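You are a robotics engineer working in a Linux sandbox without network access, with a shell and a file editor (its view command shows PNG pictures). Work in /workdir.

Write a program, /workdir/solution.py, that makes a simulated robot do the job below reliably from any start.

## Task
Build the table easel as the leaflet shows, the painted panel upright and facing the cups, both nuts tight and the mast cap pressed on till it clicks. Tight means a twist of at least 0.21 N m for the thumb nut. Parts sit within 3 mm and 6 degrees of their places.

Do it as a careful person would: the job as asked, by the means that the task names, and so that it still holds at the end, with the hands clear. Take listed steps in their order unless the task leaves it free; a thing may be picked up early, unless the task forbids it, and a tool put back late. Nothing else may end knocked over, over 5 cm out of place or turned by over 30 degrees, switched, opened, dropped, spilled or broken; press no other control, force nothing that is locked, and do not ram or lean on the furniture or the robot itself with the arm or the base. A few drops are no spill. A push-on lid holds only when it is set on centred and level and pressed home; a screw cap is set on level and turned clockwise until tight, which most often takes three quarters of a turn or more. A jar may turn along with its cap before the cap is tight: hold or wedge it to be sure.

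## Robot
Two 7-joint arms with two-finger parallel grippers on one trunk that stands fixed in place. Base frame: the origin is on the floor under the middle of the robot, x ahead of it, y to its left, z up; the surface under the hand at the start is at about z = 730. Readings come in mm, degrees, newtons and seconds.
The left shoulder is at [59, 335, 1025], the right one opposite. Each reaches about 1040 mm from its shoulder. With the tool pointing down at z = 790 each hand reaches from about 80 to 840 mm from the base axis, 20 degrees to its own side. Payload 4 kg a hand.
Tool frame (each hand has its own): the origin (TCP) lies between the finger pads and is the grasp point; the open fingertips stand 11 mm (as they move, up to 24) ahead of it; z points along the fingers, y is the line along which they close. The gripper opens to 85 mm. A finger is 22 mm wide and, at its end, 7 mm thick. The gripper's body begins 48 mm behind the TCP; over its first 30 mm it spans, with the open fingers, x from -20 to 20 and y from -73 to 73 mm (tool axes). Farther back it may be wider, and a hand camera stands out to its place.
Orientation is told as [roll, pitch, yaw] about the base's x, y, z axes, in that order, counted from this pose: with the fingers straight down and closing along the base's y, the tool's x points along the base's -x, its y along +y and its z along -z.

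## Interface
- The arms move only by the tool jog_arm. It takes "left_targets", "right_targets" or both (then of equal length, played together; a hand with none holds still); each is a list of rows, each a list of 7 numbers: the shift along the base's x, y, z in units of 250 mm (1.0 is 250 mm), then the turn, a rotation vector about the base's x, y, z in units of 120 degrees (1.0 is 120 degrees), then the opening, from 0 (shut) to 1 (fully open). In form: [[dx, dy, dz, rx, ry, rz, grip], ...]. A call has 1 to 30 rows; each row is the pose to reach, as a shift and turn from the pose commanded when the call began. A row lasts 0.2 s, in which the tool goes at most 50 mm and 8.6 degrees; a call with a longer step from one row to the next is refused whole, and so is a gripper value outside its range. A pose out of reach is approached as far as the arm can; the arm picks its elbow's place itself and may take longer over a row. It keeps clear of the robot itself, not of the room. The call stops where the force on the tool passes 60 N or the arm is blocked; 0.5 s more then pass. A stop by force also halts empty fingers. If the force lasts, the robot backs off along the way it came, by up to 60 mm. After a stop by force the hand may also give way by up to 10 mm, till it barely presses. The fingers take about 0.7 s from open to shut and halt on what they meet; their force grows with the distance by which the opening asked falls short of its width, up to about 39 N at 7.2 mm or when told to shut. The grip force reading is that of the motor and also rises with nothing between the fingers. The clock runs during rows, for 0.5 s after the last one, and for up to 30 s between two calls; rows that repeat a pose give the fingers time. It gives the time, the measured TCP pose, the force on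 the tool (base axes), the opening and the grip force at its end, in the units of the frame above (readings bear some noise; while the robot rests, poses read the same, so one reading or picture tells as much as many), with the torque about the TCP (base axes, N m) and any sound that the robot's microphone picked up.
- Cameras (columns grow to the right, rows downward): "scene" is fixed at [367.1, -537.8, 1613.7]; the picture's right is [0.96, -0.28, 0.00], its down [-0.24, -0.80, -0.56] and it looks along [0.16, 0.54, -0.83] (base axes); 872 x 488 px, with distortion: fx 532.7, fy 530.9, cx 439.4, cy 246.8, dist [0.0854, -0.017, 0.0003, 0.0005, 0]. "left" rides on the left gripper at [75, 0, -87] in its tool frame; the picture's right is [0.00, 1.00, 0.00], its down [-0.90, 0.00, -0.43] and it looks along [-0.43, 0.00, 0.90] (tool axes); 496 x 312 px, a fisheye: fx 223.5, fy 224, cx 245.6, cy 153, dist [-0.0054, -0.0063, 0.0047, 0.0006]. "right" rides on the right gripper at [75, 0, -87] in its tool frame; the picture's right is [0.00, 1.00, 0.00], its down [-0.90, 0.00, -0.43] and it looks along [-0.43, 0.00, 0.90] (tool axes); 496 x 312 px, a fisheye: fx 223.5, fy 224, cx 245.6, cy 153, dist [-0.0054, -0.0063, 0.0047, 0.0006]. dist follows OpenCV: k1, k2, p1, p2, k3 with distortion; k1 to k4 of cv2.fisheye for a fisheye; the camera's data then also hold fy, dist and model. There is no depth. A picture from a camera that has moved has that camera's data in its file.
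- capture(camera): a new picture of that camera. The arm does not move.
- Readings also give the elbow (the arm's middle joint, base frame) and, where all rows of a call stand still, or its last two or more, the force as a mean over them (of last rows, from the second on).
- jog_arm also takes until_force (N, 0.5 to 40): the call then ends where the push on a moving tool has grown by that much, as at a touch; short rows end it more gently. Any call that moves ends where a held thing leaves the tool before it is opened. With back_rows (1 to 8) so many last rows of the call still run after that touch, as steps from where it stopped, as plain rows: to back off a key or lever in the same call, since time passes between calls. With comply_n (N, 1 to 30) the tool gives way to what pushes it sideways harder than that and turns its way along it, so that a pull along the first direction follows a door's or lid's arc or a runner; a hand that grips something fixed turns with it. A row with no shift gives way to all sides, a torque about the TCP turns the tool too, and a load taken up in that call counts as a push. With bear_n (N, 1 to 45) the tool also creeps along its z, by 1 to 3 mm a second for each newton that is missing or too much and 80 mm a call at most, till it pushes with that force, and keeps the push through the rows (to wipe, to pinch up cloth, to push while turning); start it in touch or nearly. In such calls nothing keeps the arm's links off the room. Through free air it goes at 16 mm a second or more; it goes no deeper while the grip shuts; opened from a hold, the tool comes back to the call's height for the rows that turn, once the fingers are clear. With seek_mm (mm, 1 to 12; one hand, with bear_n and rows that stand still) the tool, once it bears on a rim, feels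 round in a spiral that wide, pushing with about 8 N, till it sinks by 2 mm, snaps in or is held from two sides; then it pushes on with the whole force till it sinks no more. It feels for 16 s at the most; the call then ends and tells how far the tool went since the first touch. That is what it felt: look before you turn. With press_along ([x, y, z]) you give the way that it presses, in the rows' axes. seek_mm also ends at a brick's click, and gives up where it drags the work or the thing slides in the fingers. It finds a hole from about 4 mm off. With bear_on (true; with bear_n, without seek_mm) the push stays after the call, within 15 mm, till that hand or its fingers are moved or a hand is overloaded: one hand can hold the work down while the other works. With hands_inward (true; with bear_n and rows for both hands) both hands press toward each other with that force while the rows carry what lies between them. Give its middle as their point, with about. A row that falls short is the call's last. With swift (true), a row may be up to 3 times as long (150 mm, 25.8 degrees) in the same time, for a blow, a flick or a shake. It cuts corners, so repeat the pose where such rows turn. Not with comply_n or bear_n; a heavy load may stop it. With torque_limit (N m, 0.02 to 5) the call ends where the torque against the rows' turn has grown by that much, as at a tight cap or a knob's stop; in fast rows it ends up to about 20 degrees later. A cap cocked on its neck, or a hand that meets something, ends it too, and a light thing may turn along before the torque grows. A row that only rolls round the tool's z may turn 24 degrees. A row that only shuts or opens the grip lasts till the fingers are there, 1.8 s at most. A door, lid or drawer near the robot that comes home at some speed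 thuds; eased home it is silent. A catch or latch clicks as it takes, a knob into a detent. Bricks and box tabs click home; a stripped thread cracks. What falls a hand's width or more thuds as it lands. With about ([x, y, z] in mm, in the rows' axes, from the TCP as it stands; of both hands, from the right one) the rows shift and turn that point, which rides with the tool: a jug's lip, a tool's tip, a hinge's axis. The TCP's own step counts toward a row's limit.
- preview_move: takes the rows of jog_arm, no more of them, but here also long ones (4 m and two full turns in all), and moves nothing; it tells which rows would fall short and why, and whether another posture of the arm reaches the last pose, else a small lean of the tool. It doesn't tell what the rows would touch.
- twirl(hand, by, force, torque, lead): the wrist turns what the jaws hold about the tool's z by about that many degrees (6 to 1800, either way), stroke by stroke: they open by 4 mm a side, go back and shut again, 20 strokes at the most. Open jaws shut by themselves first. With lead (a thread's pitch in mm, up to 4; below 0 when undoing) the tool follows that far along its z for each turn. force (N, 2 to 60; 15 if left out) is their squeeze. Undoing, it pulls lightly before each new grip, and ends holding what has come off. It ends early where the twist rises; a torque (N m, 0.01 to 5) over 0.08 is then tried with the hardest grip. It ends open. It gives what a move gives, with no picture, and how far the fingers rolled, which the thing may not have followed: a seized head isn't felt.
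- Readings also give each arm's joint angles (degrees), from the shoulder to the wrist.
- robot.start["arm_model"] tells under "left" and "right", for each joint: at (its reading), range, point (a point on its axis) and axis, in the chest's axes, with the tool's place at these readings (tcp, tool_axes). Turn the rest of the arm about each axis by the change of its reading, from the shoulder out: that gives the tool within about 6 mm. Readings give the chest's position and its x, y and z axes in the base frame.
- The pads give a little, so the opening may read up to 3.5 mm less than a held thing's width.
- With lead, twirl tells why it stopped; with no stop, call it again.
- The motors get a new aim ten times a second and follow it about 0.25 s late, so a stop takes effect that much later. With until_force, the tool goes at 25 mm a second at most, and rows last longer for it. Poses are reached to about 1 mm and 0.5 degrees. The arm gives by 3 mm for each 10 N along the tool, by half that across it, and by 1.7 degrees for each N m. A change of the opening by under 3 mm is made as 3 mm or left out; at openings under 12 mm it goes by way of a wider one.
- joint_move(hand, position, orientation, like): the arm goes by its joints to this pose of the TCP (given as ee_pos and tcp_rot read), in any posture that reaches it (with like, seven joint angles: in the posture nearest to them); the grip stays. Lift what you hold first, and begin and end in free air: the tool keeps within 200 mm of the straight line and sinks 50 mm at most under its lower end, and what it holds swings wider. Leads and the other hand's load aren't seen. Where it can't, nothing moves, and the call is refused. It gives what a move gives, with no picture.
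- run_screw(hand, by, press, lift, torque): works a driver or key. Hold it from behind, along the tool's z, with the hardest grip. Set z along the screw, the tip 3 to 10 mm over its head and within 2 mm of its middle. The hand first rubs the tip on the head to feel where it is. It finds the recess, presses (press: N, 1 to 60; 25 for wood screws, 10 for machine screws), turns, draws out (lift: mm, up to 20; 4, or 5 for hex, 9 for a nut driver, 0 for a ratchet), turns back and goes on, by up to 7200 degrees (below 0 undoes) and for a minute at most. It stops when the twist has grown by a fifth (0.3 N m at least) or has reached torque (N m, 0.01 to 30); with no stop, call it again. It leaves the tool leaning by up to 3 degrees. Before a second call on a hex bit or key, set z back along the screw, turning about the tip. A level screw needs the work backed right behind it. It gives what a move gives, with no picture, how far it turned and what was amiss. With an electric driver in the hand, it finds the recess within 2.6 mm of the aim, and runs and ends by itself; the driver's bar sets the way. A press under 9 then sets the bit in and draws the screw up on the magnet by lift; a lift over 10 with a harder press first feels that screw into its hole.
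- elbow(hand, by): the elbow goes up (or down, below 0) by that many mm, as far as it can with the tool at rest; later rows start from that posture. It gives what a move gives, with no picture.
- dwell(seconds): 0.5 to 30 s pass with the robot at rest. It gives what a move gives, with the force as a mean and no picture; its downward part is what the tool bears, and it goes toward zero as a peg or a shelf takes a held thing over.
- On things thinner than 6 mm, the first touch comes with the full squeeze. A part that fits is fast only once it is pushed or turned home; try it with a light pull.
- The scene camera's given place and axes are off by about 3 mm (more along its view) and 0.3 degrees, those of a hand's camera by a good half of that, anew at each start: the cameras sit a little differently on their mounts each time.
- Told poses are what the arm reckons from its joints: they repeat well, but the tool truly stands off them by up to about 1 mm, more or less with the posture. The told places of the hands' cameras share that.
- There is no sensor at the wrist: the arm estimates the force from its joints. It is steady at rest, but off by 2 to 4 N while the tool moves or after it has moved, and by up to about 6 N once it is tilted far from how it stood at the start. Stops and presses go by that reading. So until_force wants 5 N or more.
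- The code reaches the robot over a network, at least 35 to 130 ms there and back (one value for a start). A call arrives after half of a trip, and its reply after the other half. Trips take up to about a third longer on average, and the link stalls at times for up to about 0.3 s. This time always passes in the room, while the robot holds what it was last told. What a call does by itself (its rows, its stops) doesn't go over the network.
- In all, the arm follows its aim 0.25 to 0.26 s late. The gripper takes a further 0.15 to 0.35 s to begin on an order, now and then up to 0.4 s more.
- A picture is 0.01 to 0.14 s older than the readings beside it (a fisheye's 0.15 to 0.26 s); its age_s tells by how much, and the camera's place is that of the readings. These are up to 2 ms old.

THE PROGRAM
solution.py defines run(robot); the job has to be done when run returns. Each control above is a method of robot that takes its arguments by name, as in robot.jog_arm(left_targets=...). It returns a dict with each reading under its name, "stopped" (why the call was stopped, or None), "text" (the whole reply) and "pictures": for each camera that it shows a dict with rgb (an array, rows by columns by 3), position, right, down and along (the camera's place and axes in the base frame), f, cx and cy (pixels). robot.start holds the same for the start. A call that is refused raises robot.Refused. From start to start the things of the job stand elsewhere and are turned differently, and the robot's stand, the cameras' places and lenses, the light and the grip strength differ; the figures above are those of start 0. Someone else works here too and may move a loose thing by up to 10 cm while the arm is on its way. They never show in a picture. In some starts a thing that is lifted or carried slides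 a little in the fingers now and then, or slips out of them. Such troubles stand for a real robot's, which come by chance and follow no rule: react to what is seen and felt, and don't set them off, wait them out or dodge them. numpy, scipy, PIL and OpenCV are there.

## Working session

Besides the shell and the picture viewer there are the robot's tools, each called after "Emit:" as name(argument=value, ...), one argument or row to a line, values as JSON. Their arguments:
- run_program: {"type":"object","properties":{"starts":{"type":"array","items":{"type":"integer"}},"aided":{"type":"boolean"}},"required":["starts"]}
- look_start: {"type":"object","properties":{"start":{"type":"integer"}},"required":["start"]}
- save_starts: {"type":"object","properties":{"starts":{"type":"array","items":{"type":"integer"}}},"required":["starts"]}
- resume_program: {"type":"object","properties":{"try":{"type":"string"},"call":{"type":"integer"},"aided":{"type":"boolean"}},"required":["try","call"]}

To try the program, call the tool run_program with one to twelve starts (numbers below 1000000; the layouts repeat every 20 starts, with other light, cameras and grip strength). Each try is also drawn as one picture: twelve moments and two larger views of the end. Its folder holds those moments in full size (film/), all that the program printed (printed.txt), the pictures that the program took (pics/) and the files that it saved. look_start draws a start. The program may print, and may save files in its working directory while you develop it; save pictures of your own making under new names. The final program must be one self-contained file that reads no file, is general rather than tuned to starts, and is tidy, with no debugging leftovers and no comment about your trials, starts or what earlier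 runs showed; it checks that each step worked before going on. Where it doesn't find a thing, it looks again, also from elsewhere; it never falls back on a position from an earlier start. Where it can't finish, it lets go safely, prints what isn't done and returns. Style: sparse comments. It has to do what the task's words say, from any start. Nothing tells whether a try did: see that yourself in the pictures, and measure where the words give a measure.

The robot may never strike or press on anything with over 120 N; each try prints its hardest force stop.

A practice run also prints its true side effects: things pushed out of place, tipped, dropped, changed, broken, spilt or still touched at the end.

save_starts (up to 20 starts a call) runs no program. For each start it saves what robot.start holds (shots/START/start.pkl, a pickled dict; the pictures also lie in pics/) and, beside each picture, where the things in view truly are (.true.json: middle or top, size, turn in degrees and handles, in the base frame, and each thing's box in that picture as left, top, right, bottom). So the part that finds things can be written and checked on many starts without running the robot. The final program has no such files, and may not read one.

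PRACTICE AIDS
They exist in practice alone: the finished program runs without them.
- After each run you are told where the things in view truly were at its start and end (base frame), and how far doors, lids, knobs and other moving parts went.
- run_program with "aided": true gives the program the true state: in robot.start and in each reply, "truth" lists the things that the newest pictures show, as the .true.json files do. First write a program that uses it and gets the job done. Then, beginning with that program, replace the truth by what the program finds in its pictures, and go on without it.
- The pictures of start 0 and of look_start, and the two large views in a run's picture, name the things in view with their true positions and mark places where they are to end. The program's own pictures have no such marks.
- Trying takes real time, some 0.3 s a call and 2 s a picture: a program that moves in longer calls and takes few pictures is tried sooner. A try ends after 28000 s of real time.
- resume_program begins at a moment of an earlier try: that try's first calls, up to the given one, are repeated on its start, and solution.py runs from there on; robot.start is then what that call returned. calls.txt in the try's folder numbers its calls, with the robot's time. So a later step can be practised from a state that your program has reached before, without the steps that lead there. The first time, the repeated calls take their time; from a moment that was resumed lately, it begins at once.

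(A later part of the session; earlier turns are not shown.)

```bash
cd /workdir && cat src/h_rig.py
```

```text
# ---------------------------------------------------------------- moving and looking

# The table stands in a corner: the arms keep within this distance to the left of the mat's middle.
WALL = 662.


class Astray(Exception):
    """A thing is not where it was believed to be."""


class Blocked(Failed):
    """An arm was held up on its way."""


class Rig:
    """The robot and what it knows of the table."""

    def __init__(self, robot):
        self.robot = robot
        self.arms = [Arm(robot.start, name) for name in ('left', 'right')]
        self.things, self.fitted, self.views, self.faults = [], {}, [], []
        self.mat = self.base = None
        self.heard = ''
        self.reply = robot.start  # dev

    def read(self, reply):
        for arm in self.arms:
            arm.read(reply)
            if arm.thing:
                arm.thing.T = arm.at @ arm.hold
        self.heard += str(reply.get('heard') or '')
        self.reply = reply  # dev
        if reply.get('heard'): log('   heard', reply['heard'])  # dev

    def jog(self, paths, touching=False, **options):
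        """Plays each arm's poses. Returns why the robot stopped, if it did."""
        count = max(map(len, paths.values())) + 1
        paths = {arm: list(path) + [path[-1]] * (count - len(path)) for arm, path in paths.items()}
        size = 20 if any(gap(arm.aim, T)[1] > 80 for arm, path in paths.items() for T in path) else 30
        for first in range(0, count, size):
            pieces = {arm: path[first:first + size] for arm, path in paths.items()}
            targets = {f'{arm.name}_targets': rows_for(arm, piece) for arm, piece in pieces.items()}
            reply = self.robot.jog_arm(**targets, **options)
            self.read(reply)
            stopped = reply['stopped'] or ('out of reach' if 'out of reach' in reply['text'] else '')
            if stopped and 'as was asked' not in stopped: log('   STOP', stopped[:150], [l for l in reply['text'].split('\n') if 'reach' in l])  # dev
            for arm, piece in pieces.items():
                if not stopped:
                    arm.aim = piece[-1]
                elif "row's line" in stopped:
                    line = chain([arm.aim, *piece], .2, 1.)
                    arm.aim = min(line, key=lambda T: np.hypot(*gap(T, arm.at)))
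                else:
                    arm.aim = arm.at
            if 'left the tool' in stopped:
                if any(arm.thing for arm in paths):
                    raise Astray
                # Shut fingers that come away from a touch are taken to have lost something.
                here = min(range(first, count)[:size], key=lambda i: sum(np.hypot(*gap(path[i], arm.at)) for arm, path in paths.items()))
                return self.jog({arm: chain([arm.aim, *path[here:]]) for arm, path in paths.items()}, touching, **options)
            if stopped:
                return stopped
        if not touching:
            for arm in paths:
                # The joints stick a little, so the commanded pose is learnt from many readings.
                miss = offset(arm.at, arm.aim, np.zeros(3))
                if norm(miss[:3]) > 1.2 or norm(miss[3:]) > .6: log('   miss', miss)  # dev
                arm.aim = nudged(arm.aim, miss * (.2 if norm(miss[:3]) < 1.5 and norm(miss[3:]) < .8 else 1), arm.aim[:3, 3])
        return ''

    def move(self, arm, *goals, touching=False):
        if self.jog({arm: chain([arm.aim, *goals])}, touching):
            raise Blocked(f'the {arm.name} arm was held up')

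    def feel(self, arm, goal, force=7., step=4.):
        """A straight move that ends at a touch. Tells whether it met something."""
        return bool(self.jog({arm: between(arm.aim, goal, step)}, True, until_force=force))

    def jaws(self, arm, width):
        arm.grip = width
        self.jog({arm: [arm.aim]}, True)

    def room(self, arm, *without):
        """What an arm has to keep clear of. For no arm in particular, the other one does not count."""
        things = [t for t in self.things if t not in without and not (arm and t is arm.thing)]
        wall = Solids.of([box(1500, (WALL, WALL + 500), (0, 1500), pose(self.mat.middle))])
        return Room(things, [wall] + [a.bulk() for a in self.arms if arm and a is not arm])

    def balls(self, arm):
        if arm.thing:
            return np.vstack([hand_balls(round(arm.opening)), load_balls(arm.thing, arm.hold)])
        return hand_balls(round(max(arm.opening, arm.grip)))

    def travel(self, arm, goal, then=()):
        """Takes the hand to a pose, around what is in the way, if it can go on from there. Tells whether it went."""
        room, balls = self.room(arm), self.balls(arm)
        path, q = arm.route(arm.q, arm.aim, goal, balls, room, then)
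        for y, yaw in itertools.product((200, 420), (60, 200)):
            if path is None:
                middle = pose([460, y * arm.side, 1100], rot(Z * yaw * arm.side) @ DOWN)
                first, q = arm.route(arm.q, arm.aim, middle, balls, room)
                more, q = arm.route(q, middle, goal, balls, room, then) if first else (None, None)
                path = more and first + more
        if path is None:
            return False
        q = arm.follow(arm.q, path)[-1]  # dev
        said = self.robot.preview_move(**{f'{arm.name}_targets': rows_for(arm, spread(np.array(path), 30))})['text']  # dev
        began = self.reply['t']  # dev
        stopped = self.jog({arm: path})
        if stopped or np.abs(q - arm.q).max() > .2 or 'row' in said or self.reply['t'] - began > .3 * len(path) + 2: log('   travel', arm.name, len(path), '%.1fs' % (self.reply['t'] - began), np.degrees(q).round(), np.degrees(arm.q).round(), said[:200])  # dev
        if stopped and stopped != 'out of reach':
            raise Blocked(f'the {arm.name} arm was held up')
        return not stopped

    def park(self, arm, afresh=False):
        if gap(arm.aim, arm.rest)[0] > 20 and not self.travel(arm, arm.rest):
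            high = np.r_[arm.aim[:2, 3], max(arm.aim[2, 3], arm.rest[2, 3])]
            if not any(self.travel(arm, arm.within_reach(pose(high, R @ arm.aim[:3, :3]))) for R in (swing(arm.aim[:3, 2], -Z), LEVEL)):
                self.jog({arm: between(arm.aim, arm.within_reach(pose(high, arm.aim[:3, :3])))})
        if afresh or gap(arm.aim, arm.rest)[0] > 20 or not arm.at_ease(arm.q):
            began, q = self.reply['t'], arm.q  # dev
            angles = Rotation.from_matrix(arm.rest[:3, :3] @ DOWN).as_euler('xyz', degrees=True)
            for _ in range(3):
                with contextlib.suppress(self.robot.Refused):
                    self.read(self.robot.joint_move(hand=arm.name, position=arm.rest[:3, 3].tolist(), orientation=angles.tolist(),
                                                    like=np.degrees(arm.home).tolist()))
                    arm.aim = arm.rest if gap(arm.at, arm.rest)[0] < 3 else arm.at
                    break
            if gap(arm.aim, arm.rest)[0] > 20:
                raise Blocked(f'the {arm.name} arm could not be taken aside')
            log('   unwound', arm.name, np.degrees(q).round(), np.degrees(arm.q).round(), '%.1fs' % (self.reply['t'] - began), gap(arm.at, arm.aim))  # dev

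    def reach(self, arm, goal, then=()):
        if not self.travel(arm, goal, then):
            self.park(arm, True)
            if not self.travel(arm, goal, then) and not self.travel(arm, goal):
                raise Failed(f'the {arm.name} arm found no way')

    def unwind(self):
        """Rests an arm whose elbow or wrist has drifted into an awkward posture."""
        for arm in self.arms:
            if not arm.at_ease(arm.route(arm.q, arm.aim, arm.rest, self.balls(arm), self.room(arm))[1]):
                self.park(arm)

    def other(self, arm):
        return self.arms[arm is self.arms[0]]

    def use(self, arm):
        if not self.other(arm).thing:
            self.park(self.other(arm))

    def look(self, arm):
        reply = self.robot.capture(camera=arm.name)
        picture = reply['pictures'][arm.name]
        # The hand's pose and the camera's are two noisy readings of the same thing.
        arm.lenses.append(inv(arm.at) @ camera_pose(picture))
        lens = squared(np.mean(arm.lenses, 0))
        arm.at = squared((arm.at + camera_pose(picture) @ inv(lens)) / 2)
        if arm.thing:
            arm.thing.T = arm.at @ arm.hold
        view = View(picture, arm.at, arm.opening, arm.mount)
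        view.told = arm.at @ lens
        view.number = self.shots = getattr(self, 'shots', -1) + 1  # dev
        view.truth = reply.get('truth')  # dev
        view.before = dict(things=[(t.kind, t.T) for t in self.things], fitted={k: self.things.index(t) for k, t in self.fitted.items() if t in self.things}, hand=arm.name, held=arm.thing and self.things.index(arm.thing), seat=arm.seat, width=arm.plan and arm.plan.grip.width)  # dev
        self.views.append(view)
        return view

    def vantage(self, target, distance, unlike=(), side=np.zeros(3)):
        """Takes a picture of a point from a clear spot toward a side, unlike the given views. None if there is no such spot."""
        leans = [np.zeros(3)] + [n * a for a in (20, 40, 55) for n in circle(10)]
        turns = [rot(lean) @ rot(Z * yaw) @ DOWN for lean in leans for yaw in range(0, 360, 30)]
        sight = rot(Y * -12) @ Z
        tools = np.array([pose(target - R @ (EYE + sight * distance), R) for R in turns])
        eyes = target - tools[:, :3, :3] @ sight * distance
        alike = sum(20 * ramp(unit(eyes - target) @ unit(v.T[:3, 3] - target), .75, .97) for v in unlike)
        alike -= 60 * unit(eyes - target) @ side
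        others = [t for t in self.things if not t.shape.solids.distance(place(inv(t.T), [target])).min() < 8]
        spots = []
        for arm in (a for a in self.arms if not a.thing):
            away = np.array([np.dot(gap(arm.aim, T), (.01, .04)) for T in tools])
            spots += [(cost, arm, T, eye) for cost, T, eye in zip(strain(arm, tools) + away + alike, tools, eyes) if cost < np.inf]
        tries, rooms = 12, {arm: self.room(arm if self.other(arm).thing else None) for arm in self.arms}
        for _, arm, tool, eye in sorted(spots, key=lambda s: s[0]):
            points = target + np.vstack([circle(6) * 15, Z * 5])
            if not any(t.shape.hides(place(inv(t.T), eye), place(inv(t.T), points)).sum() > 1 for t in others if t.kind != 'mat'):
                if rooms[arm].admits(self.balls(arm), [tool], 25):
                    self.use(arm)
                    if self.travel(arm, tool):
                        return self.look(arm)
                    tries -= 1
                    if not tries:
                        break

    # ------------------------------------------------------------ taking stock

    def find_mat(self):
        self.views = [View(self.robot.start['pictures'][a.name], a.at, a.opening, a.mount) for a in self.arms]
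        for x in (400, 500, None):
            self.mat = landmark(Chart(self.views, (150, 950), (-650, 750), [], 5.), 'mat', [], np.arange(-8, 9, 2.))
            if self.mat:
                self.things.append(self.mat)
                return
            if x:
                self.jog({a: between(a.aim, pose([x, 230 * a.side, 1120], DOWN)) for a in self.arms})
                for arm in self.arms:
                    self.look(arm)
        raise Failed('the mat was not found')

    def chart(self, views, cell=3., back=330, others=None):
        x, y = self.mat.middle[:2]
        return Chart(views, (x - 270, x + back), (y - 550, y + 570), others or self.things, cell)

    def tune(self):
        calibrate(self.things, self.views, [FLAT if t.kind in LANDMARKS else doubt(3., .5) for t in self.things], (5, 3, 2, 1.5))

    def survey(self):
        self.find_mat()
        for arm in self.arms:
            arm.mount.patch = place(self.mat.T, grid((-160, 160), (-425, 425), 14, 0.).reshape(-1, 3))
        for x, height, pitch, y in [(-100, 255, 15, y) for y in (0, 160, 320)] + [(0, 270, -5, y) for y in (320, 160, 0)]:
            R = rot(Y * pitch) @ DOWN
            tools = [pose(place(self.mat.T, [x, y + first, height]) - R @ EYE, R) for first in (75, -405)]
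            self.jog({arm: between(arm.aim, arm.within_reach(T)) for arm, T in zip(self.arms, tools)})
            for arm in self.arms:
                self.look(arm)
        self.tune()
        self.base = landmark(self.chart(self.views, 5.), 'base', self.things, np.arange(-45, 46, 3.))
        if not self.base:
            raise Failed('the base was not found')
        self.things.append(self.base)
        chart = self.chart(self.views, 4., 450)
        self.things += filter(None, [landmark(chart, 'leaflet', self.things, np.arange(-40, 41, 2.))])
        self.things += search(chart, 'panel', 1, self.things)
        self.tune()
        self.take_stock(self.views)
        self.things += search(self.chart(self.views), 'block', 1, self.things)
        self.tune()
        for fallen in (False, True):
            for spots in ([(200, -300), (200, 0), (200, 300)], [(-80, -460), (-200, 0), (-80, 480)]):
                if self.missing():
                    for x, y in spots:
                        self.vantage(place(self.mat.T, [x, y, 0]), 250, self.views[-6:] if fallen else ())
                    self.take_stock(self.views, fallen)
        for thing in list(self.things):
            self.things += fixtures(thing, self.mat)

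    def missing(self):
        counts = {kind: n - sum(t.kind == kind for t in self.things) for kind, n in KIT.items()}
        return {kind: n for kind, n in counts.items() if n > 0}

    def take_stock(self, views, fallen=False):
        chart = self.chart(views)
        for kind, count in self.missing().items():
            self.things += search(chart, kind, count, self.things, fallen)

    def inspect(self, thing, count):
        """Fits a thing's pose to new close pictures from several sides."""
        views = []
        for _ in range(count):
            views += filter(None, [self.vantage(thing.middle, 130 + thing.shape.radius, views)])
            if views and merit(thing, views[-1:], self.things) < .2:
                raise Astray
        thing.views = views + best_views(thing, thing.views, self.things, 2)
        polish(thing, thing.views, self.things, thing.fallen)
        self.note('inspect', views, [thing])  # dev

    def recover(self, thing):
        """Finds a thing again that has been moved or has fallen."""
        others = [t for t in self.things if t is not thing]
        # One that has not fallen may still stand about where it stood.
        self.things = others + [Thing(thing.kind, thing.T)] * bool(not thing.fallen or thing.kind == 'panel' and thing.T[2, 3] < MAT + 50)
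        last = thing.middle * [1, 1, 0] + Z * MAT
        everywhere = [place(self.mat.T, [x, y, 0]) for x, y in ((-120, 300), (150, 350), (150, 0), (150, -350), (-120, -300), (-150, 0))]
        views = []
        try:
            for spots in ([last, last], [last], sorted(everywhere, key=lambda p: norm(p - last))[:3], everywhere):
                for spot in spots:
                    views += filter(None, [self.vantage(spot, 260, views[-2:])])
                xs, ys = last[:2, None] + [-220, 220]
                chart = Chart(views, xs, ys, others) if len(spots) < 3 else self.chart(views, others=others)
                for found in search(chart, thing.kind, 1, others, thing.fallen):
                    thing.T, thing.views, thing.checked = found.T, views, False
                    self.note('recover', views, [thing])  # dev
                    return
        finally:
            self.things = others + [thing]
        raise Failed(f'the {thing.kind} was lost')

    def note(self, tag, views, things, *more):  # dev
        import pickle  # dev
        said = []  # dev
        for t in things:  # dev
            truth = [q for v in views for q in (getattr(v, 'truth', None) or []) if t.kind in q['name'] and not (t.kind in ('mast', 'panel') and q['name'].endswith(('cap', 'clamp')))]  # dev
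            near = min(truth, key=lambda q: norm(t.middle - q['centre'])) if truth else None  # dev
            said.append('%s m%.2f' % (t.kind, merit(t, views[-1:], self.things)) + (' e%s t%d/%d' % ((t.middle - near['centre']).round(1), round(angle(t.T[:3, 2], Z)), near['tilt']) if near else ''))  # dev
        log('%.0f' % self.reply['t'], tag, '#%s' % [getattr(v, 'number', -1) for v in views], *said, *more)  # dev
        with open('notes.pkl', 'ab') as f:  # dev
            for v in views: pickle.dump(dict(tag=tag, n=getattr(v, 'number', -1), png=cv2.imencode('.png', v.rgb)[1], cam=(v.focal, v.centre, v.bend, v.told, v.mount.error, v.grey), tool=v.tool, width=v.width, truth=getattr(v, 'truth', None), before=getattr(v, 'before', None), things=[(t.kind, t.T, t in things) for t in self.things]), f)  # dev


def rows_for(arm, poses):
    rows, last = [], np.zeros(3)
    for T in poses:
        turn = rotvec(T[:3, :3] @ arm.aim[:3, :3].T)
        last = min(turn, turn - 360 * unit(turn), key=lambda r: norm(r - last))
        rows.append(np.r_[(T[:3, 3] - arm.aim[:3, 3]) / 250, last / 120, arm.grip / 85].tolist())
    return rows


def fixtures(thing, mat):
    """The holders in which the kit's small parts and the panel come."""
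    floor = thing.T[:3, 3] * [1, 1, 0] + Z * MAT
    if thing.kind == 'washer' and thing.T[2, 3] > MAT + 4:
        return [Thing('bar', pose(floor, mat.T[:3, :3]))]
    if thing.kind == 'peg':
        along = unit(thing.T[:3, 2] * [1, 1, 0])
        return [Thing('cradle', pose(floor + along * 18, swing(X, along)))]
    if thing.kind == 'panel':
        return [Thing('feet', pose(floor, swing(Y, thing.T[:3, 1] * [1, 1, 0])))]
    return []
```

```bash
cd /workdir && cat src/g_plan.py src/c_parts.py
```

```text
# ---------------------------------------------------------------- grips and plans

# For each kind: the closing axes with the widths across them, the spots to grip, and how far the tips go past a spot.
HOLDS = {
    'upright': ([(Y, 20), (X, 20)], [(0, 0, 80), (0, 0, 105), (0, 0, 128)], (0, 4, 8)),
    'mast': ([(Y, 22), (X, 14)], [(0, 0, 32), (0, 0, 42)], (-3, -1, 2, 5)),
    'peg': ([(X, 15.2)], [(0, 0, -9), (0, 0, -12)], (2.5, 4, 6)),
    'ledge': ([(X, 50)], [(-7, y, 10) for y in (0, -11, 11, -23, 23)], (-2, 1, 7)),
    'rail': ([(X, 26), (Z, 22)], [(0, y, 11) for y in (0, -25, 25, -45, 45)], (2, 8)),
    'washer': ([(X, 22)], [(0, 0, 2)], (1.5, 3.5, 5)),
    'nut': ([(X, 26.7)], [(0, 0, 8.5), (0, 0, 11)], (1, 3, 6)),
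    'cap': ([(X, 21)], [(0, 0, 7), (0, 0, 10)], (1, 3, 5)),
    'cup': ([(X, 38)], [(0, 0, 18), (0, 0, 25)], (4, 8)),
    'panel': ([(X, 4)], [(0, y, z) for y in (-46, -36, 36, 46) for z in (138, 120)], (8,)),
    'clamp': ([(Y, 40), (X, 52)], [(-12, 0, 6), (-18, 0, 6)], (-1, 2, 5)),
}
PAD = grid((-9.5, 10), (-36, -1), 1.5, 0.).reshape(-1, 3)[:, [0, 2, 1]]


class Grip:
    def __init__(self, kind, axis, width, spot, depth, R):
        shape = SHAPES[kind]
        self.width, self.spot = width, np.array(spot, float)
        self.T = pose(self.spot + R[:, 2] * (depth - tip(width)), R)
        pads = [place(self.T, PAD + Z * tip(width) + Y * s * (width / 2 - .15)) for s in SIDES]
        touch = shape.holds(pads[0]) & shape.holds(pads[1])
        self.cost = np.inf
        if touch.sum() >= 5:
            contact = pads[0][touch]
            firm = norm(contact - contact.mean(0)).mean()
            self.cost = 40 / firm + norm(cross(contact.mean(0) - shape.middle, axis)) / 8


@functools.lru_cache(None)
def grips(kind):
    axes, spots, depths = HOLDS[kind]
    found = []
    for (axis, width), spot, depth, flip in itertools.product(axes, spots, depths, SIDES[kind in ROUND:]):
        for a in np.arange(0, 360, {'rail': 15, 'clamp': 15, 'panel': 15, 'ledge': 3.75}.get(kind, 7.5)):
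            grip = Grip(kind, axis, width, spot, depth, rot(axis * a) @ swing(Y, axis) @ rot(Z * (90 - 90 * flip)))
            balls = hand_balls(width + 3)
            if grip.cost < 40 and (SHAPES[kind].bulk.distance(place(grip.T, balls[:, :3])) > balls[:, 3:]).all():
                found.append(grip)
    return found


def twins(kind):
    """The turns that leave a part as it was."""
    if kind in ROUND:
        turns = [rot(Z * a) for a in range(0, 360, 15)]
    else:
        turns = [rot(Z * a) for a in ((0, 180) if kind in ('upright', 'mast', 'rail') else (0,))]
    return np.array([pose(R=R) for R in turns])


def strain(arm, tools):
    """How ill the tool poses suit the arm."""
    lean = np.degrees(np.arccos(np.clip(-tools[..., 2, 2], -1, 1)))
    stretch, outward = arm.stretch(tools), unit((tools[..., :3, 3] - arm.shoulder) * [1, 1, 0])
    cost = (lean / 22) ** 2 + 14 * ramp(stretch, 650, REACH) ** 3 + 1.5 * np.sum(tools[..., :3, 0] * outward, -1)
    cost += 8 * ramp(-np.sum(tools[..., :3, 2] * outward, -1), .4, .9) + 3 * ramp(-tools[..., 1, 3] * arm.side, -100, 250)
    return np.where((stretch < REACH) & (stretch > 270) & (lean < 100) & (tools[..., 1, 3] * arm.side > -260), cost, np.inf)


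def gape(room, grip, tool):
    """An opening with which the empty hand can come to this pose or leave it, or None."""
    if room.admits(hand_balls(grip.width), [tool], .6):
        for extra in (14, 9):
            width = min(85, max(grip.width + extra, 12))
            if room.admits(hand_balls(width), [backed(tool, d) for d in (0, 7, 15, 25, 40, STANDOFF)], [.6, 1, 1.5, 2, 3, 4]):
                return width


class Plan:
    """Which hand takes a thing how, and how it turns it on the way. Poses are the part's unless they are named tool."""

    def __init__(self, arm, grip, taken, given, gapes):
        self.arm, self.grip, self.taken, self.given, self.gapes = arm, grip, taken, given, gapes


def righted(T, share=1.):
    """A leaning panel's pose, turned toward the upright in its slot."""
    return turned(T, rotvec(swing(T[:3, 2], Z)) * share, place(T, Z * 10))


def freed(thing, tool):
    """Where the hand starts to lift a thing. A leaning panel would jam in its feet."""
    return righted(thing.T) @ inv(thing.T) @ tool if thing.kind == 'panel' else tool


def lifted(arm, thing, tool):
    return arm.within_reach(shifted(freed(thing, tool), Z * (45 if thing.kind == 'panel' else 30)), REACH)


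def withdrawn(arm, tool):
    return arm.within_reach(backed(tool), REACH, 262)


def plan(arms, room, thing, track, tries=40):
    """A way to take a thing and to bring it along a track of poses, or None."""
    options, same = grips(thing.kind), twins(thing.kind)
    tools = same[None] @ np.array([g.T for g in options])[:, None]
    takes, gives, track = thing.T @ tools, track[-1] @ tools, np.array(track)
    start = track[0] @ tools
    ranked = []
    for n, arm in enumerate(arms):
        take = strain(arm, takes) + np.array([g.cost for g in options])[:, None]
        give = np.mean([strain(arm, T @ tools) for T in track], 0) + taste(thing.kind, gives, tools)
        for k in np.flatnonzero(np.isfinite(take.min(1) + give.min(1))):
            cost = take[k][:, None] + give[k] - 1.2 * np.einsum('ia,ja->ij', takes[k, :, :3, 0], gives[k, :, :3, 0])
            i, j = np.nonzero(np.isfinite(cost))
            ranked.append(np.column_stack([cost[i, j], np.full((len(i), 2), (n, k)), i, j]))
    ranked = np.vstack([np.zeros((0, 5))] + ranked)
    whole = Room([thing], room.groups)
    own = Room([thing])

    @functools.lru_cache(None)
    def can_take(k, i):
        width = gape(room, options[k], takes[k, i])
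        if width and own.admits(hand_balls(width), [backed(takes[k, i], d) for d in (10, 25, STANDOFF)]):
            rising = [shifted(freed(thing, takes[k, i]), Z * d) for d in (8, 18, 30)]
            if room.admits(hand_balls(options[k].width), rising, 6 if thing.kind == 'panel' else 1):
                return width

    @functools.lru_cache(None)
    def can_give(k, j):
        width = gape(room, options[k], gives[k, j])
        way = chain(track, 12)
        if width and room.admits(hand_balls(options[k].width), np.array([track[0]] + way) @ tools[k, j], 1):
            return width

    @functools.lru_cache(None)
    def reached(n, k, i):
        arm, tool = arms[n], takes[k, i]
        return arm.route(arm.q, arm.aim, backed(tool), hand_balls(can_take(k, i)), whole, [tool, lifted(arm, thing, tool)])[1]

    failures = {}
    for n, k, i, j in ranked[np.argsort(ranked[:, 0]), 1:].astype(int).tolist():
        if not (can_take(k, i) and can_give(k, j)):
            continue
        ends = [(n, end, *np.round(T[:3, [0, 2]] * 2).ravel()) for end, T in enumerate((takes[k, i], gives[k, j]))]
        if max(failures.get(end, 0) for end in ends) > 2:
            continue
        arm, grip, q = arms[n], options[k], reached(n, k, i)
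        if q is not None:
            balls = np.vstack([hand_balls(grip.width), load_balls(thing, inv(tools[k, i]))])
            then = [*track[1:] @ tools[k, j], withdrawn(arm, gives[k, j])]
            if arm.route(q, lifted(arm, thing, takes[k, i]), start[k, j], balls, room, then)[0]:
                return Plan(arm, grip, tools[k, i], tools[k, j], (can_take(k, i), can_give(k, j)))
        end = ends[reached(n, k, i) is not None]
        failures[end] = failures.get(end, 0) + 1
        tries -= 1
        if not tries:
            break


def taste(kind, gives, tools):
    """What speaks against a way of holding a part while it goes in, apart from the arm's strain."""
    cost = np.zeros(tools.shape[:2])
    if kind in ('upright', 'mast'):
        cost += 10 * ramp(tools[..., 2, 0], -.2, .2)
    if kind in ('nut', 'cap'):
        cost += 25 * (1 + tools[..., 2, 2])
    return cost


# ---------------------------------------------------------------- the kit

POST = 90.
SIDES = (-1, 1)

WHEEL = circle(48)[:, [2, 0, 1]]

SHAPES = {
    'base': Shape('wood', [box((-110, 40), 120, (-26, 0))],
                  [box(7.3, (s * POST - 7.3, s * POST + 7.3), (-21, 0)) for s in SIDES]
                  + [rod(20, -8, 0, (-80, s * 36, 0)) for s in SIDES]),
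    'upright': Shape('wood', [box(7, 7, (-20, 0)), box(10, 10, (0, 146)), rod(3.5, 146, 184)],
                     [rod(4.1, -10, 10, (0, 0, 32), X)]),
    'peg': Shape('brown', [rod(7.6, -13.4, -.5), rod(3.8, -.5, 26.2)], dome=(26.2, 3.8), step=2., rough=.5),
    'ledge': Shape('wood', [box((-32, 18), 114, (0, 20)), box((-32, -24), 64, (20, 30))],
                   [box((-24, -19), 64, (10, 20))]
                   + [box(10.5, (s * POST - 10.5, s * POST + 10.5), (0, 20)) for s in SIDES]
                   + [box((-32, -10.5), (s * POST - 8.6, s * POST + 8.6), (0, 4)) for s in SIDES]),
    'rail': Shape('wood', [box(13, 110, (0, 22))],
                  [box(4.5, 8, (0, 22)), rod(4.1, -13, -4.5, (0, 0, 13), X), rod(4.1, 4.5, 13, (0, 0, 13), X)]
                  + [rod(4.5, 0, 22, (0, s * POST, 0)) for s in SIDES]),
    'washer': Shape('slate', [rod(11, 0, 4)], [rod(4.5, 0, 4)], step=2., rough=.25),
    'nut': Shape('brass', [rod(7, 0, 4), rod(13.55, 4, 14)], [rod(3.9, 0, 14)], step=2., rough=.3),
    'mast': Shape('wood', [box(4.2, 7.7, (-21, 0)), box(7, 11, (0, 56)), rod(4, 56, 65)],
                  [rod(4.1, -4.2, 4.2, (0, 0, -9), X)], step=2.),
    'panel': Shape('white', [box(2, 60, (0, 150))], prints=[(n * r + [-2, 0, 75], -X, n) for r in (32, 50) for n in WHEEL]),
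    'clamp': Shape('wood', [box((-38, 14), 20, (0, 12)), box((-38, -30), 20, (-11, 0))], [box(7.5, 11.5, (0, 12))], step=2.),
    'cap': Shape('brown', [rod(10.4, 0, 11.3)], [rod(4.2, 0, 8)], dome=(11.3, 10.6), step=2., rough=.4),
    'cup': Shape('white', [rod(19, 0, 34)], [rod(16, 3, 34)], rough=.25),
    'block': Shape('wood', [box(15, 13, (0, 10.5))], step=2.),
    'mat': Shape('grey', [box(165, 430, (-12, 0))], step=2.),
    'leaflet': Shape('white', [box(1, 222, (0, 295))]),
    'bar': Shape('wood', [box(18, 4, (0, 8))]),
    'cradle': Shape('wood', [box(4, 7.5, (0, 11))]),
    'feet': Shape('wood', [box((x - 4, x + 4), (y - 6, y + 6), (0, 24)) for x in (-7, 7) for y in (-50, 50)]),
}


def rolled(first, axis, angles):
    return [rot(axis * a) @ first for a in angles]


LEVEL, LYING = np.eye(3), rot(Y * 90)
# How each kind may lie (apart from its heading): as a rule, and after a fall. Then the headings that look alike.
RESTS = {
    'mat': ([LEVEL], [], 180),
    'base': ([LEVEL], [], 360),
    'leaflet': ([rot(Y * 30)], [], 360),
    'panel': ([rot(Y * -4)], [LYING], 360),
    'upright': ([LYING], [rot(X * 90) @ LYING], 360),
    'mast': ([LYING], [rot(X * 90) @ LYING], 360),
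    'peg': ([LYING], [LEVEL], 360),
    'ledge': (rolled(LEVEL, Y, (0, 15, -15)), rolled(LEVEL, Y, (90, 180, 270)), 360),
    'rail': (rolled(LEVEL, Y, (0, 35, 90, -35)), [], 180),
    'clamp': (rolled(LEVEL, Y, (0, 15)), rolled(LEVEL, X, (90, 180, 270)) + rolled(LEVEL, Y, (90, 270)), 360),
    'block': ([LEVEL], [], 180),
    'washer': ([LEVEL], [], 360),
    'nut': (rolled(LEVEL, Y, (0, 45, 90)), rolled(LEVEL, Y, (160, 180)), 360),
    'cap': (rolled(LEVEL, Y, (0, 35, 100)), rolled(LEVEL, Y, (180,)), 360),
    'cup': (rolled(LEVEL, Y, (0, 25, 80)), rolled(LEVEL, Y, (180,)), 360),
}


def usual_rest(kind):
    return rot(Y * 11.5) if kind == 'clamp' else RESTS[kind][0][0]


ROUND = ('peg', 'washer', 'nut', 'cap', 'cup')
KIT = {'panel': 1, 'ledge': 1, 'upright': 2, 'rail': 1, 'mast': 1, 'clamp': 1, 'peg': 3, 'cap': 1, 'nut': 2, 'washer': 2, 'cup': 2}
```

```bash
cd /workdir && cat src/f_arm.py; cat lg.sh anom.sh nv.py trial.py devrun.py; ls runs | tail -30
```

```text
# ---------------------------------------------------------------- an arm's reach and bulk

WRIST, REACH, STANDOFF = 309.5, 732., 55.


def beads(start, end, radius):
    n = int(np.ceil(norm(np.subtract(end, start)) / radius)) + 1
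    return np.column_stack([np.linspace(start, end, n), np.full(n, radius)])


def packed(x, y, z):
    """Rows of centre and radius: balls that fill a block, and points on its corners."""
    T, half, _ = box(x, y, z)
    r = half.min()
    centres = itertools.product(*[np.linspace(r - h, h - r, int(np.ceil((h - r) * 1.4 / r)) + 1) for h in half])
    corners = np.array(list(itertools.product(SIDES, repeat=3))) * half
    return np.vstack([[(*c, r) for c in centres], np.c_[corners, np.zeros(8)]]) + np.r_[T[:3, 3], 0]


@functools.lru_cache(None)
def hand_balls(width):
    """The gripper, its camera and the wrist as balls, each as large as it has to be kept clear."""
    w, t = width / 2, tip(width)
    pad = packed(10.5, (w, w + 7), (t - 37.5, t - .7))
    links = np.vstack([packed(7, (w + 6, w + 13), (t - 45, t - 7)), packed(14, (w + 5, w + 30), (t - 57, t - 42)),
                       *[beads((x, w + 26, t - 48), (x, 62, -78), 8) for x in (-5, 5)],
                       *[beads((x, w + 7, t - 47), (x, 13, -80), 6) for x in (-13.5, 13.5)]]) + [0, 0, 0, .7]
    finger = np.vstack([pad, links])
    body = np.vstack([packed(20, 42, (-100, -50)), packed((-56, -28), 20, (-122, -84)), packed((66, 100), 16, (-118, -84)),
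                      packed((38, 78), 48, (-176, -136)), beads((0, 0, -125), (0, 0, -290), 47), [(0, 0, -WRIST, 62)]])
    return np.vstack([finger, finger * [1, -1, 1, 1], body + [0, 0, 0, 3]])


def load_balls(thing, hold):
    points = np.vstack([spread(thing.shape.hull, 120), spread(thing.shape.faces[:, 0], 120)])
    return np.c_[place(hold, points), np.zeros(len(points))]


class Room:
    """What must not be touched."""

    def __init__(self, things, extra=()):
        self.groups = [t.shape.bulk.moved(t.T) for t in things] + list(extra)
        self.bounds = []
        for g in self.groups:
            size = np.einsum('mij,mj->mi', np.abs(g.T[:, :3, :3]), g.half)
            self.bounds.append([(g.T[:, :3, 3] - size).min(0), (g.T[:, :3, 3] + size).max(0)])
        self.bounds = np.reshape(self.bounds, (-1, 2, 3))

    def touches(self, points, radii):
        low, high = points - radii[:, None], points + radii[:, None]
        if low[:, 2].min() < TABLE:
            return True
        for i in np.flatnonzero((self.bounds[:, 0] < high.max(0)).all(1) & (self.bounds[:, 1] > low.min(0)).all(1)):
            near = ((high > self.bounds[i, 0]) & (low < self.bounds[i, 1])).all(1)
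            if near.any() and (self.groups[i].distance(points[near]) < radii[near, None]).any():
                return True
        return False

    def admits(self, balls, poses, margins=0.):
        poses, margins = np.array(poses), np.broadcast_to(margins, len(poses))
        for k in range(0, len(poses), 6):
            T = poses[k:k + 6]
            points = balls[:, :3] @ T[:, :3, :3].transpose(0, 2, 1) + T[:, None, :3, 3]
            if self.touches(points.reshape(-1, 3), (balls[:, 3] + margins[k:k + 6, None]).ravel()):
                return False
        return True


def backed(T, distance=STANDOFF):
    return shifted(T, -T[:3, 2] * distance)


def glide(A, B, spin=0):
    """Poses after A up to B. The tool swings the short way and rolls `spin` whole turns more than it has to."""
    lean = rotvec(swing(A[:3, 2], B[:3, 2]))
    x = B[:3, 0] @ rot(lean) @ A[:3, :3]
    roll = np.degrees(np.arctan2(x[1], x[0])) + 360 * spin
    d = B[:3, 3] - A[:3, 3]
    n = int(max(1, np.ceil(norm(d) / 45), np.ceil(np.hypot(norm(lean), roll) / 8.2)))
    return [pose(A[:3, 3] + d * k, rot(lean * k) @ A[:3, :3] @ rot(Z * roll * k)) for k in np.arange(1, n + 1) / n]


class Arm:
    def __init__(self, start, name):
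        self.name, self.side = name, 1 if name == 'left' else -1
        model, chest = start['arm_model'][name], pose(start['chest position'], np.transpose(start['chest axes']))
        self.zero, (self.low, self.high) = np.radians(model['at']), np.radians(np.transpose(model['range']))
        self.points, self.axes = place(chest, model['point']), unit(np.array(model['axis']) @ chest[:3, :3].T)
        self.tool = squared(chest @ pose(model['tcp'], np.transpose(model['tool_axes'])))
        self.shoulder = place(chest, [59, 335 * self.side, 0])
        self.mount = Mount()
        self.thing = self.plan = self.hold = self.seat = self.source = self.glimpse = None
        self.read(start)
        self.lenses = [inv(self.at) @ camera_pose(start['pictures'][name])]
        self.aim, self.grip = self.at, 85.
        self.rest = pose([460, 510 * self.side, 1100], rot(Z * 60 * self.side) @ DOWN)
        self.home = self.follow(np.radians([-35, 20, -30, 95, 10, 70, 120]), [self.rest] * 4)[-1]

    def read(self, reply):
        def value(key):
            return np.array(reply[f'{self.name}_{key}'], float)
        self.at = pose(value('ee_pos'), Rotation.from_euler('xyz', value('tcp_rot'), degrees=True).as_matrix() @ DOWN)
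        self.q, self.opening = np.radians(value('joint angles')), float(value('opening'))
        self.force, self.moment = value('ft_force'), value('moment')

    def forward(self, q):
        R, t, points, axes = np.eye(3), np.zeros(3), np.zeros((7, 3)), np.zeros((7, 3))
        for i, turn in enumerate(self.axes * (q - self.zero)[:, None]):
            points[i], axes[i] = R @ self.points[i] + t, R @ self.axes[i]
            R = R @ cv2.Rodrigues(turn)[0]
            t = points[i] - R @ self.points[i]
        return pose(t, R) @ self.tool, points, axes

    def follow(self, q, poses):
        """The postures in which the arm takes the poses, as far as it can."""
        postures = []
        T, points, axes = self.forward(q)
        for goal in poses:
            for _ in range(12):
                miss = np.r_[(goal[:3, 3] - T[:3, 3]) / 1000, cv2.Rodrigues(goal[:3, :3] @ T[:3, :3].T)[0].ravel()]
                if norm(miss[:3]) < .002 and norm(miss[3:]) < .006:
                    break
                J = np.hstack([cross(axes, T[:3, 3] - points) / 1000, axes]).T
                step = J.T @ np.linalg.solve(J @ J.T + 1e-4 * np.eye(6), miss)
                q = q + step * min(1, .4 / np.abs(step).max())
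                T, points, axes = self.forward(q)
            else:
                break
            if self.slack(q) < 1 or points[3, 1] * self.side < 0 or points[3, 0] < 0:
                break
            postures.append(q)
        return postures

    def slack(self, q):
        return np.degrees(np.minimum(q - self.low, self.high - q).min())

    def at_ease(self, q):
        """Whether a posture at the resting pose is near the usual one."""
        return q is not None and np.abs(q - self.home)[3:6].max() < .45 and abs(q[2] - self.home[2]) < .9

    def stretch(self, T):
        return norm(T[..., :3, 3] - WRIST * T[..., :3, 2] - self.shoulder)

    def within_reach(self, T, far=REACH - 15, near=280.):
        """The pose, shifted on the level till the wrist is neither too far from the shoulder nor too near."""
        out = T[:3, 3] - WRIST * T[:3, 2] - self.shoulder
        level = np.clip(norm(out[:2]), *np.sqrt(np.maximum(np.square([near, far]) - out[2] ** 2, 0)))
        return shifted(T, unit(out * [1, 1, 0]) * (level - norm(out[:2])))

    def bulk(self):
        points = self.forward(self.q)[1]
        wrist = place(self.at, -Z * WRIST)
        links = [(self.shoulder, points[3], 80), (points[3], wrist, 80), (wrist, place(self.at, Z * 40), 125)]
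        return Solids.of([rod(r, 0, norm(b - a), a, unit(b - a)) for a, b, r in links])

    def takes(self, q, poses, room):
        """The last posture, if the arm can follow the poses with its forearm clear."""
        postures = self.follow(q, poses)
        if len(postures) == len(poses) and self.slack(postures[-1]) > 4:
            balls = np.vstack([beads(self.forward(p)[1][3], place(T, -Z * WRIST), 60) for p, T in zip(postures[::-2], poses[::-2])])
            if not room.touches(balls[:, :3], balls[:, 3]):
                return postures[-1]

    def route(self, q, A, B, balls, room, then=()):
        """A clear way from A to B over whatever stands between, and the last posture once it has gone on through `then`."""
        onward = chain([B, *then])
        ends = self.stretch(A), self.stretch(B)
        for out, spin in itertools.product((0, 70), (0, min(SIDES, key=lambda s: len(glide(A, B, s))))):
            blind, (C, D) = 0, (backed(T, out) for T in (A, B))
            for rise in (0, 40, 90, 150, 220, 290):
                c, d = (shifted(T, Z * max(0, min(C[2, 3], D[2, 3]) + rise - T[2, 3])) for T in (C, D))
                up, down = ([T for P, Q in zip(leg, leg[1:]) if gap(P, Q)[0] for T in between(P, Q, 45)] for leg in ((A, C, c), (d, D, B)))
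                path = up + up[-1:] + glide(c, d, spin) + [d] * bool(down) + down
                path = [self.within_reach(T, max(REACH - 15, *ends), min(300, *ends)) for T in path]
                path = chain([A, *path], 49.5, 8.5)
                fine = np.array(chain([A, *path], 16, 4.2))
                away = np.min([norm(fine[:, :3, 3] - T[:3, 3]) + 80 * norm(norm(fine[:, :3, :3] - T[:3, :3])) for T in (A, B)], 0)
                if room.admits(balls, fine, np.minimum(away / 4, 11)):
                    end = self.takes(q, path, room)
                    if end is not None and onward:
                        end = self.takes(end, onward, room)
                    if end is not None:
                        return path, end
                    blind += 1
                    if blind > 1:
                        break
        return None, None
#!/bin/bash
# lg.sh RUN [from-pattern]: compact log
awk -v p="${2:-==}" 'index($0,p){on=1} on' runs/$1/log.txt | grep -v 'every row is in reach' | cut -c1-${3:-230}
#!/bin/bash
# anom.sh RUN_start* : anomalies per step
for d in "$@"; do echo "## $d"; awk '/^==/{s=$2 $3; next} /moved|not there|misfit|again|STOP|blocked|caught|recover|restage|no easel|home True|shown|pressed|heard|END|Error|slip/ && !/torque grew/ && !/heard.*snap/{ if (s!=p) printf "\n%s ", s; p=s; gsub(/ +/," "); printf "|%s", substr($0,1,W)} END{print ""}' W=${W:-64} runs/$d/log.txt; done
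# helpers to replay the notes of a run
from dev import *
class N: pass
def notes(run):
    out=[]; M={}
    with open('/workdir/runs/%s/notes.pkl'%run,'rb') as f:
        while True:
            try: d=pickle.load(f)
            except EOFError: break
            focal,centre,bend,told,err,grey=d['cam']; m=Mount(); m.grey=grey
            pic=dict(rgb=cv2.imdecode(d['png'],1),f=focal[0],fy=focal[1],cx=centre[0],cy=centre[1],dist=bend,position=told[:3,3],right=told[:3,0],down=told[:3,1],along=told[:3,2])
            v=View(pic,d['tool'],d['width'],m); m.error=err; m.grey=v.grey=grey; v.truth=d['truth']; v.number=d['n']; v.tag=d['tag']; v.before=d.get('before')
            v.things=[Thing(k,T) for k,T,_ in d['things']]; v.focus=[t for t,x in zip(v.things,d['things']) if x[2]]
            out.append(v)
    return out
def pick(V,n): return [v for v in V if v.number==n][-1]
def show(run,nums,size=560,pad=25,extra=()):
    V=notes(run); ims=[]
    for n in nums:
        v=pick(V,n); im=draw(v,v.focus+[t for t in v.things if t.kind in extra],crop=v.focus[:1],others=v.things,pad=pad,size=size).copy()
        cv2.putText(im,'%d %s'%(n,v.tag),(3,15),0,.5,(255,255,255),1); ims.append(im)
    sheet(ims)
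if __name__=='__main__':
    show(sys.argv[1],list(map(int,sys.argv[2].split(','))),*map(int,sys.argv[3:]))
G=globals(); exec(open('/workdir/devrun.py').read(), G)
n=_START.get(round(robot.start['left_ee_pos'][0],1))
log('start',n)
# exec'd at the beginning of run() in dev builds: state dumps, tracebacks
import pickle as _pk, traceback as _tb, time as _tm, resource as _rs
_START={485.8:0,510.0:1,478.2:2,537.3:3,444.1:4,489.9:5,482.6:6,493.1:7,509.9:8,453.8:9,454.6:10,449.4:11,433.2:12,487.6:13,523.0:14,486.1:15,501.3:16,517.5:18,483.2:19}
def _dump(b,tag):
    st=dict(t=b.reply['t'],things=[(t.kind,t.T,t.checked,t.fallen) for t in b.things],fitted={k:b.things.index(t) for k,t in b.fitted.items() if t in b.things},
        arms=[(a.aim,a.grip,a.mount.error,a.mount.grey,a.mount.patch) for a in b.arms],shots=getattr(b,'shots',-1))
    with open('states.pkl','ab') as f: _pk.dump((tag,st),f)
def _load(b,path,tag):
    with open(path,'rb') as f:
        while True:
            k,st=_pk.load(f)
            if k==tag: break
    b.things=[]
    for kind,T,c,fa in st['things']:
        t=Thing(kind,T); t.checked,t.fallen=c,fa; b.things.append(t)
    b.fitted={k:b.things[i] for k,i in st['fitted'].items()}; b.mat,b.base=b.things[:2]
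    for a,(aim,g,e,grey,patch) in zip(b.arms,st['arms']): a.aim,a.grip,a.mount.error,a.mount.grey,a.mount.patch=aim,g,e,grey,patch
    b.shots=st['shots']
_fit0=Builder.fit
def _fit(s,step):
    _dump(s,step); log('== %s t=%.1f cpu=%.0f mem=%d'%(step,s.reply['t'],_tm.process_time(),_rs.getrusage(0).ru_maxrss/1024)); return _fit0(s,step)
Builder.fit=_fit
_build0=Builder.build
def _build(s):
    try: return _build0(s)
    except Failed: raise
    except Exception: log(_tb.format_exc()); raise Failed('crash')
Builder.build=_build
017_start16
017_start3
017_start4
017_start5
017_start7
018_start2
019_start0
019_start1
019_start14
019_start15
019_start3
019_start4
019_start8
019_start9
020_start0
020_start1
020_start14
020_start16
020_start2
020_start3
020_start8
020_start9
021_start10
021_start11
021_start16
021_start19
021_start2
021_start4
021_start5
021_start7
```

```bash
cd /workdir && ./lg.sh 021_start7 "('peg', -1" 200 | head -24; echo ...; ./lg.sh 021_start7 "('clamp" 220 | tail -30
```

```text
== ('peg', -1) t=89.9 cpu=31 mem=174
plan ('peg', -1) right w15.2 [  0.   0. -12.] c14.4 (z[ 0.3  0.  -1. ] x[-1.  -0.  -0.3] s470) (z[ 0.3  0.5 -0.8] x[-1.   0.1 -0.2] s532) (29.2, 29.2)
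   unwound left [-66.  39. -85.  74.  39.  99. 110.] [-44.  20. -29.  75.   9.  88. 136.] 3.3s (0.19999999999998863, 0.29988352056690554)
102 take #[22] peg m0.64 e[ 0.7 -0.1  0.4] t90/90 [ 0.2 -0.1  0.  -0.   0.  -0.7]
   grip 16.0 15.2 [-0.38  0.55  0.08 -0.02 -0.01  0.  ]
110 sight #[24] peg m0.75 e[1.4 0.9 0.4] t90/90 upright m0.71 e[0.9 1.1 0.2] t0/0 hold [-0.2 -0.  -0.1 -0.   0.  -0.2] site [ 0.9  0.6  0.1 -0.1 -0.1  0.3]
112 sight #[25] peg m0.70 e[0.9 0.6 0.5] t90/90 upright m0.63 e[1.1 1.2 0.1] t0/0 hold [-0.  -0.  -0.  -0.  -0.1 -0. ] site [ 0.2  0.4 -0.   0.   0.  -0.4]
116 probe #[26] peg m0.60 e[1.4 1.2 0. ] t90/92 upright m0.56 e[1.1 1.2 0.1] t0/0 False depth 11.0 of 11.0/11.0 [-0.5  0.1  0.4]
118 probe #[27] peg m0.68 e[1.4 0.4 0.6] t90/90 upright m0.62 e[0.1 0.2 0.1] t0/0 True depth 24.1 of 25.0/31.0 [1.  1.1 0.3]
121 sight #[28] peg m0.71 e[0.5 0.5 0.4] t90/91 upright m0.72 e[1.  1.4 0.1] t0/0 hold [ 0.  -0.   0.   0.  -0.1  0.1] site [ 0.9 -0.  -0.1 -0.  -0.   0.2]
124 probe #[29] peg m0.63 e[1.3 0.6 0.1] t90/94 upright m0.51 e[-1.   0.4  0.1] t0/0 True depth 2.0 of 3.0/11.0 [ 0.4 -0.4  0.4]
126 sight #[30] peg m0.68 e[ 0.8  1.4 -0.6] t90/94 upright m0.63 e[1.2 0.2 0.2] t0/0 hold [ 0.   0.   0.1 -0.   0.1 -0. ] site [ 1.2 -0.   0.1  0.1  0.  -0.1]
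130 probe #[31] peg m0.63 e[ 1.4  1.5 -0.6] t90/94 upright m0.12 e[-0.8  3.2  0.2] t0/2 False depth 10.9 of 10.9/11.0 [-1.8 -1.  -1.3]
132 probe #[32] peg m0.65 e[ 0.6  0.8 -0. ] t90/93 upright m0.08 e[-3.8  2.2  0.2] t0/1 True depth 13.5 of 18.1/31.0 [1.1 0.2 0.7]
   moved base 507 541 1063 50 [ 2.8 -0.5  0.  -0.  -0.   1.3]
134 sight #[33] peg m0.72 e[0.5 0.8 0.4] t90/93 upright m0.61 e[1.2 0.2 0.1] t0/0 hold [-0.  -0.  -0.   0.  -0.1  0. ] site [ 5.  -1.1 -0.1  0.1  0.   1.7]
138 probe #[34] peg m0.60 e[0.7 1.  0.5] t90/92 upright m0.48 e[-1.8 -0.8  0.1] t0/2 False depth 11.2 of 11.3/11.0 [-1.1  0.7 -0.2]
141 probe #[35] peg m0.67 e[1.4 1.  0.4] t90/91 upright m0.23 e[-10.8  -2.8  -0.9] t0/3 False depth 21.8 of 30.0/31.0 [-2.9 -0.2 -0.3]
   moved base 203 546 1065 2 [ 5.1  0.1  0.  -0.  -0.   2.3]
143 sight #[36] peg m0.74 e[0.8 0.4 1.2] t90/91 upright m0.65 e[1.8 0.7 0.1] t0/0 hold [ 0.   0.  -0.  -0.  -0.1 -0.1] site [ 8.7 -0.4  0.   0.1  0.   2.6]
147 probe #[37] peg m0.64 e[1.2 0.2 1.2] t90/91 upright m0.27 e[-0.2  1.7  0.1] t0/1 False depth 11.4 of 11.0/11.0 [-0.2 -0.1  0.7]
150 probe #[38] peg m0.64 e[1.6 0.9 1.1] t90/91 upright m0.41 e[-2.2  0.7  0.1] t0/2 False depth 30.8 of 30.5/31.0 [-2.9  0.3  1.2]
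153 done #[39] peg m0.54 e[2.1 0.6 1.1] t90/90 [-0.  -0.  -0.1 -0.   0.  -0. ]
== ('peg', 1) t=153.0 cpu=34 mem=189
...
    raise Astray
<run_path>.Astray

During handling of the above exception, another exception occurred:

Traceback (most recent call last):
  File "<string>", line 25, in _build
  File "solution.py", line 2401, in build
    self.fit(step)
    ~~~~~~~~^^^^^^
  File "<string>", line 21, in _fit
  File "solution.py", line 2152, in fit
    self.persist(attempt, choose)
    ~~~~~~~~~~~~^^^^^^^^^^^^^^^^^
  File "solution.py", line 2114, in persist
    self.recover(thing)
    ~~~~~~~~~~~~^^^^^^^
  File "solution.py", line 1573, in recover
    for found in search(chart, thing.kind, 1, others, thing.fallen):
                 ~~~~~~^^^^^^^^^^^^^^^^^^^^^^^^^^^^^^^^^^^^^^^^^^^^
  File "solution.py", line 914, in search
    guesses = [g for rest in usual + odd * fallen for g in chart.guesses(kind, rest, free, count + 3)]
                                                           ~~~~~~~~~~~~~^^^^^^^^^^^^^^^^^^^^^^^^^^^^^
  File "solution.py", line 736, in guesses
    worth = self.match(terms, layers)
  File "solution.py", line 705, in match
    out[max(-i, 0):h - max(i, 0), max(-j, 0):w - max(j, 0)] += source * np.float32(weight)
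ValueError: operands could not be broadcast together with shapes (139,141) (4,1) (139,141) 

END 953.1 ['crash; still to fit: clamp, cap, cup']
```

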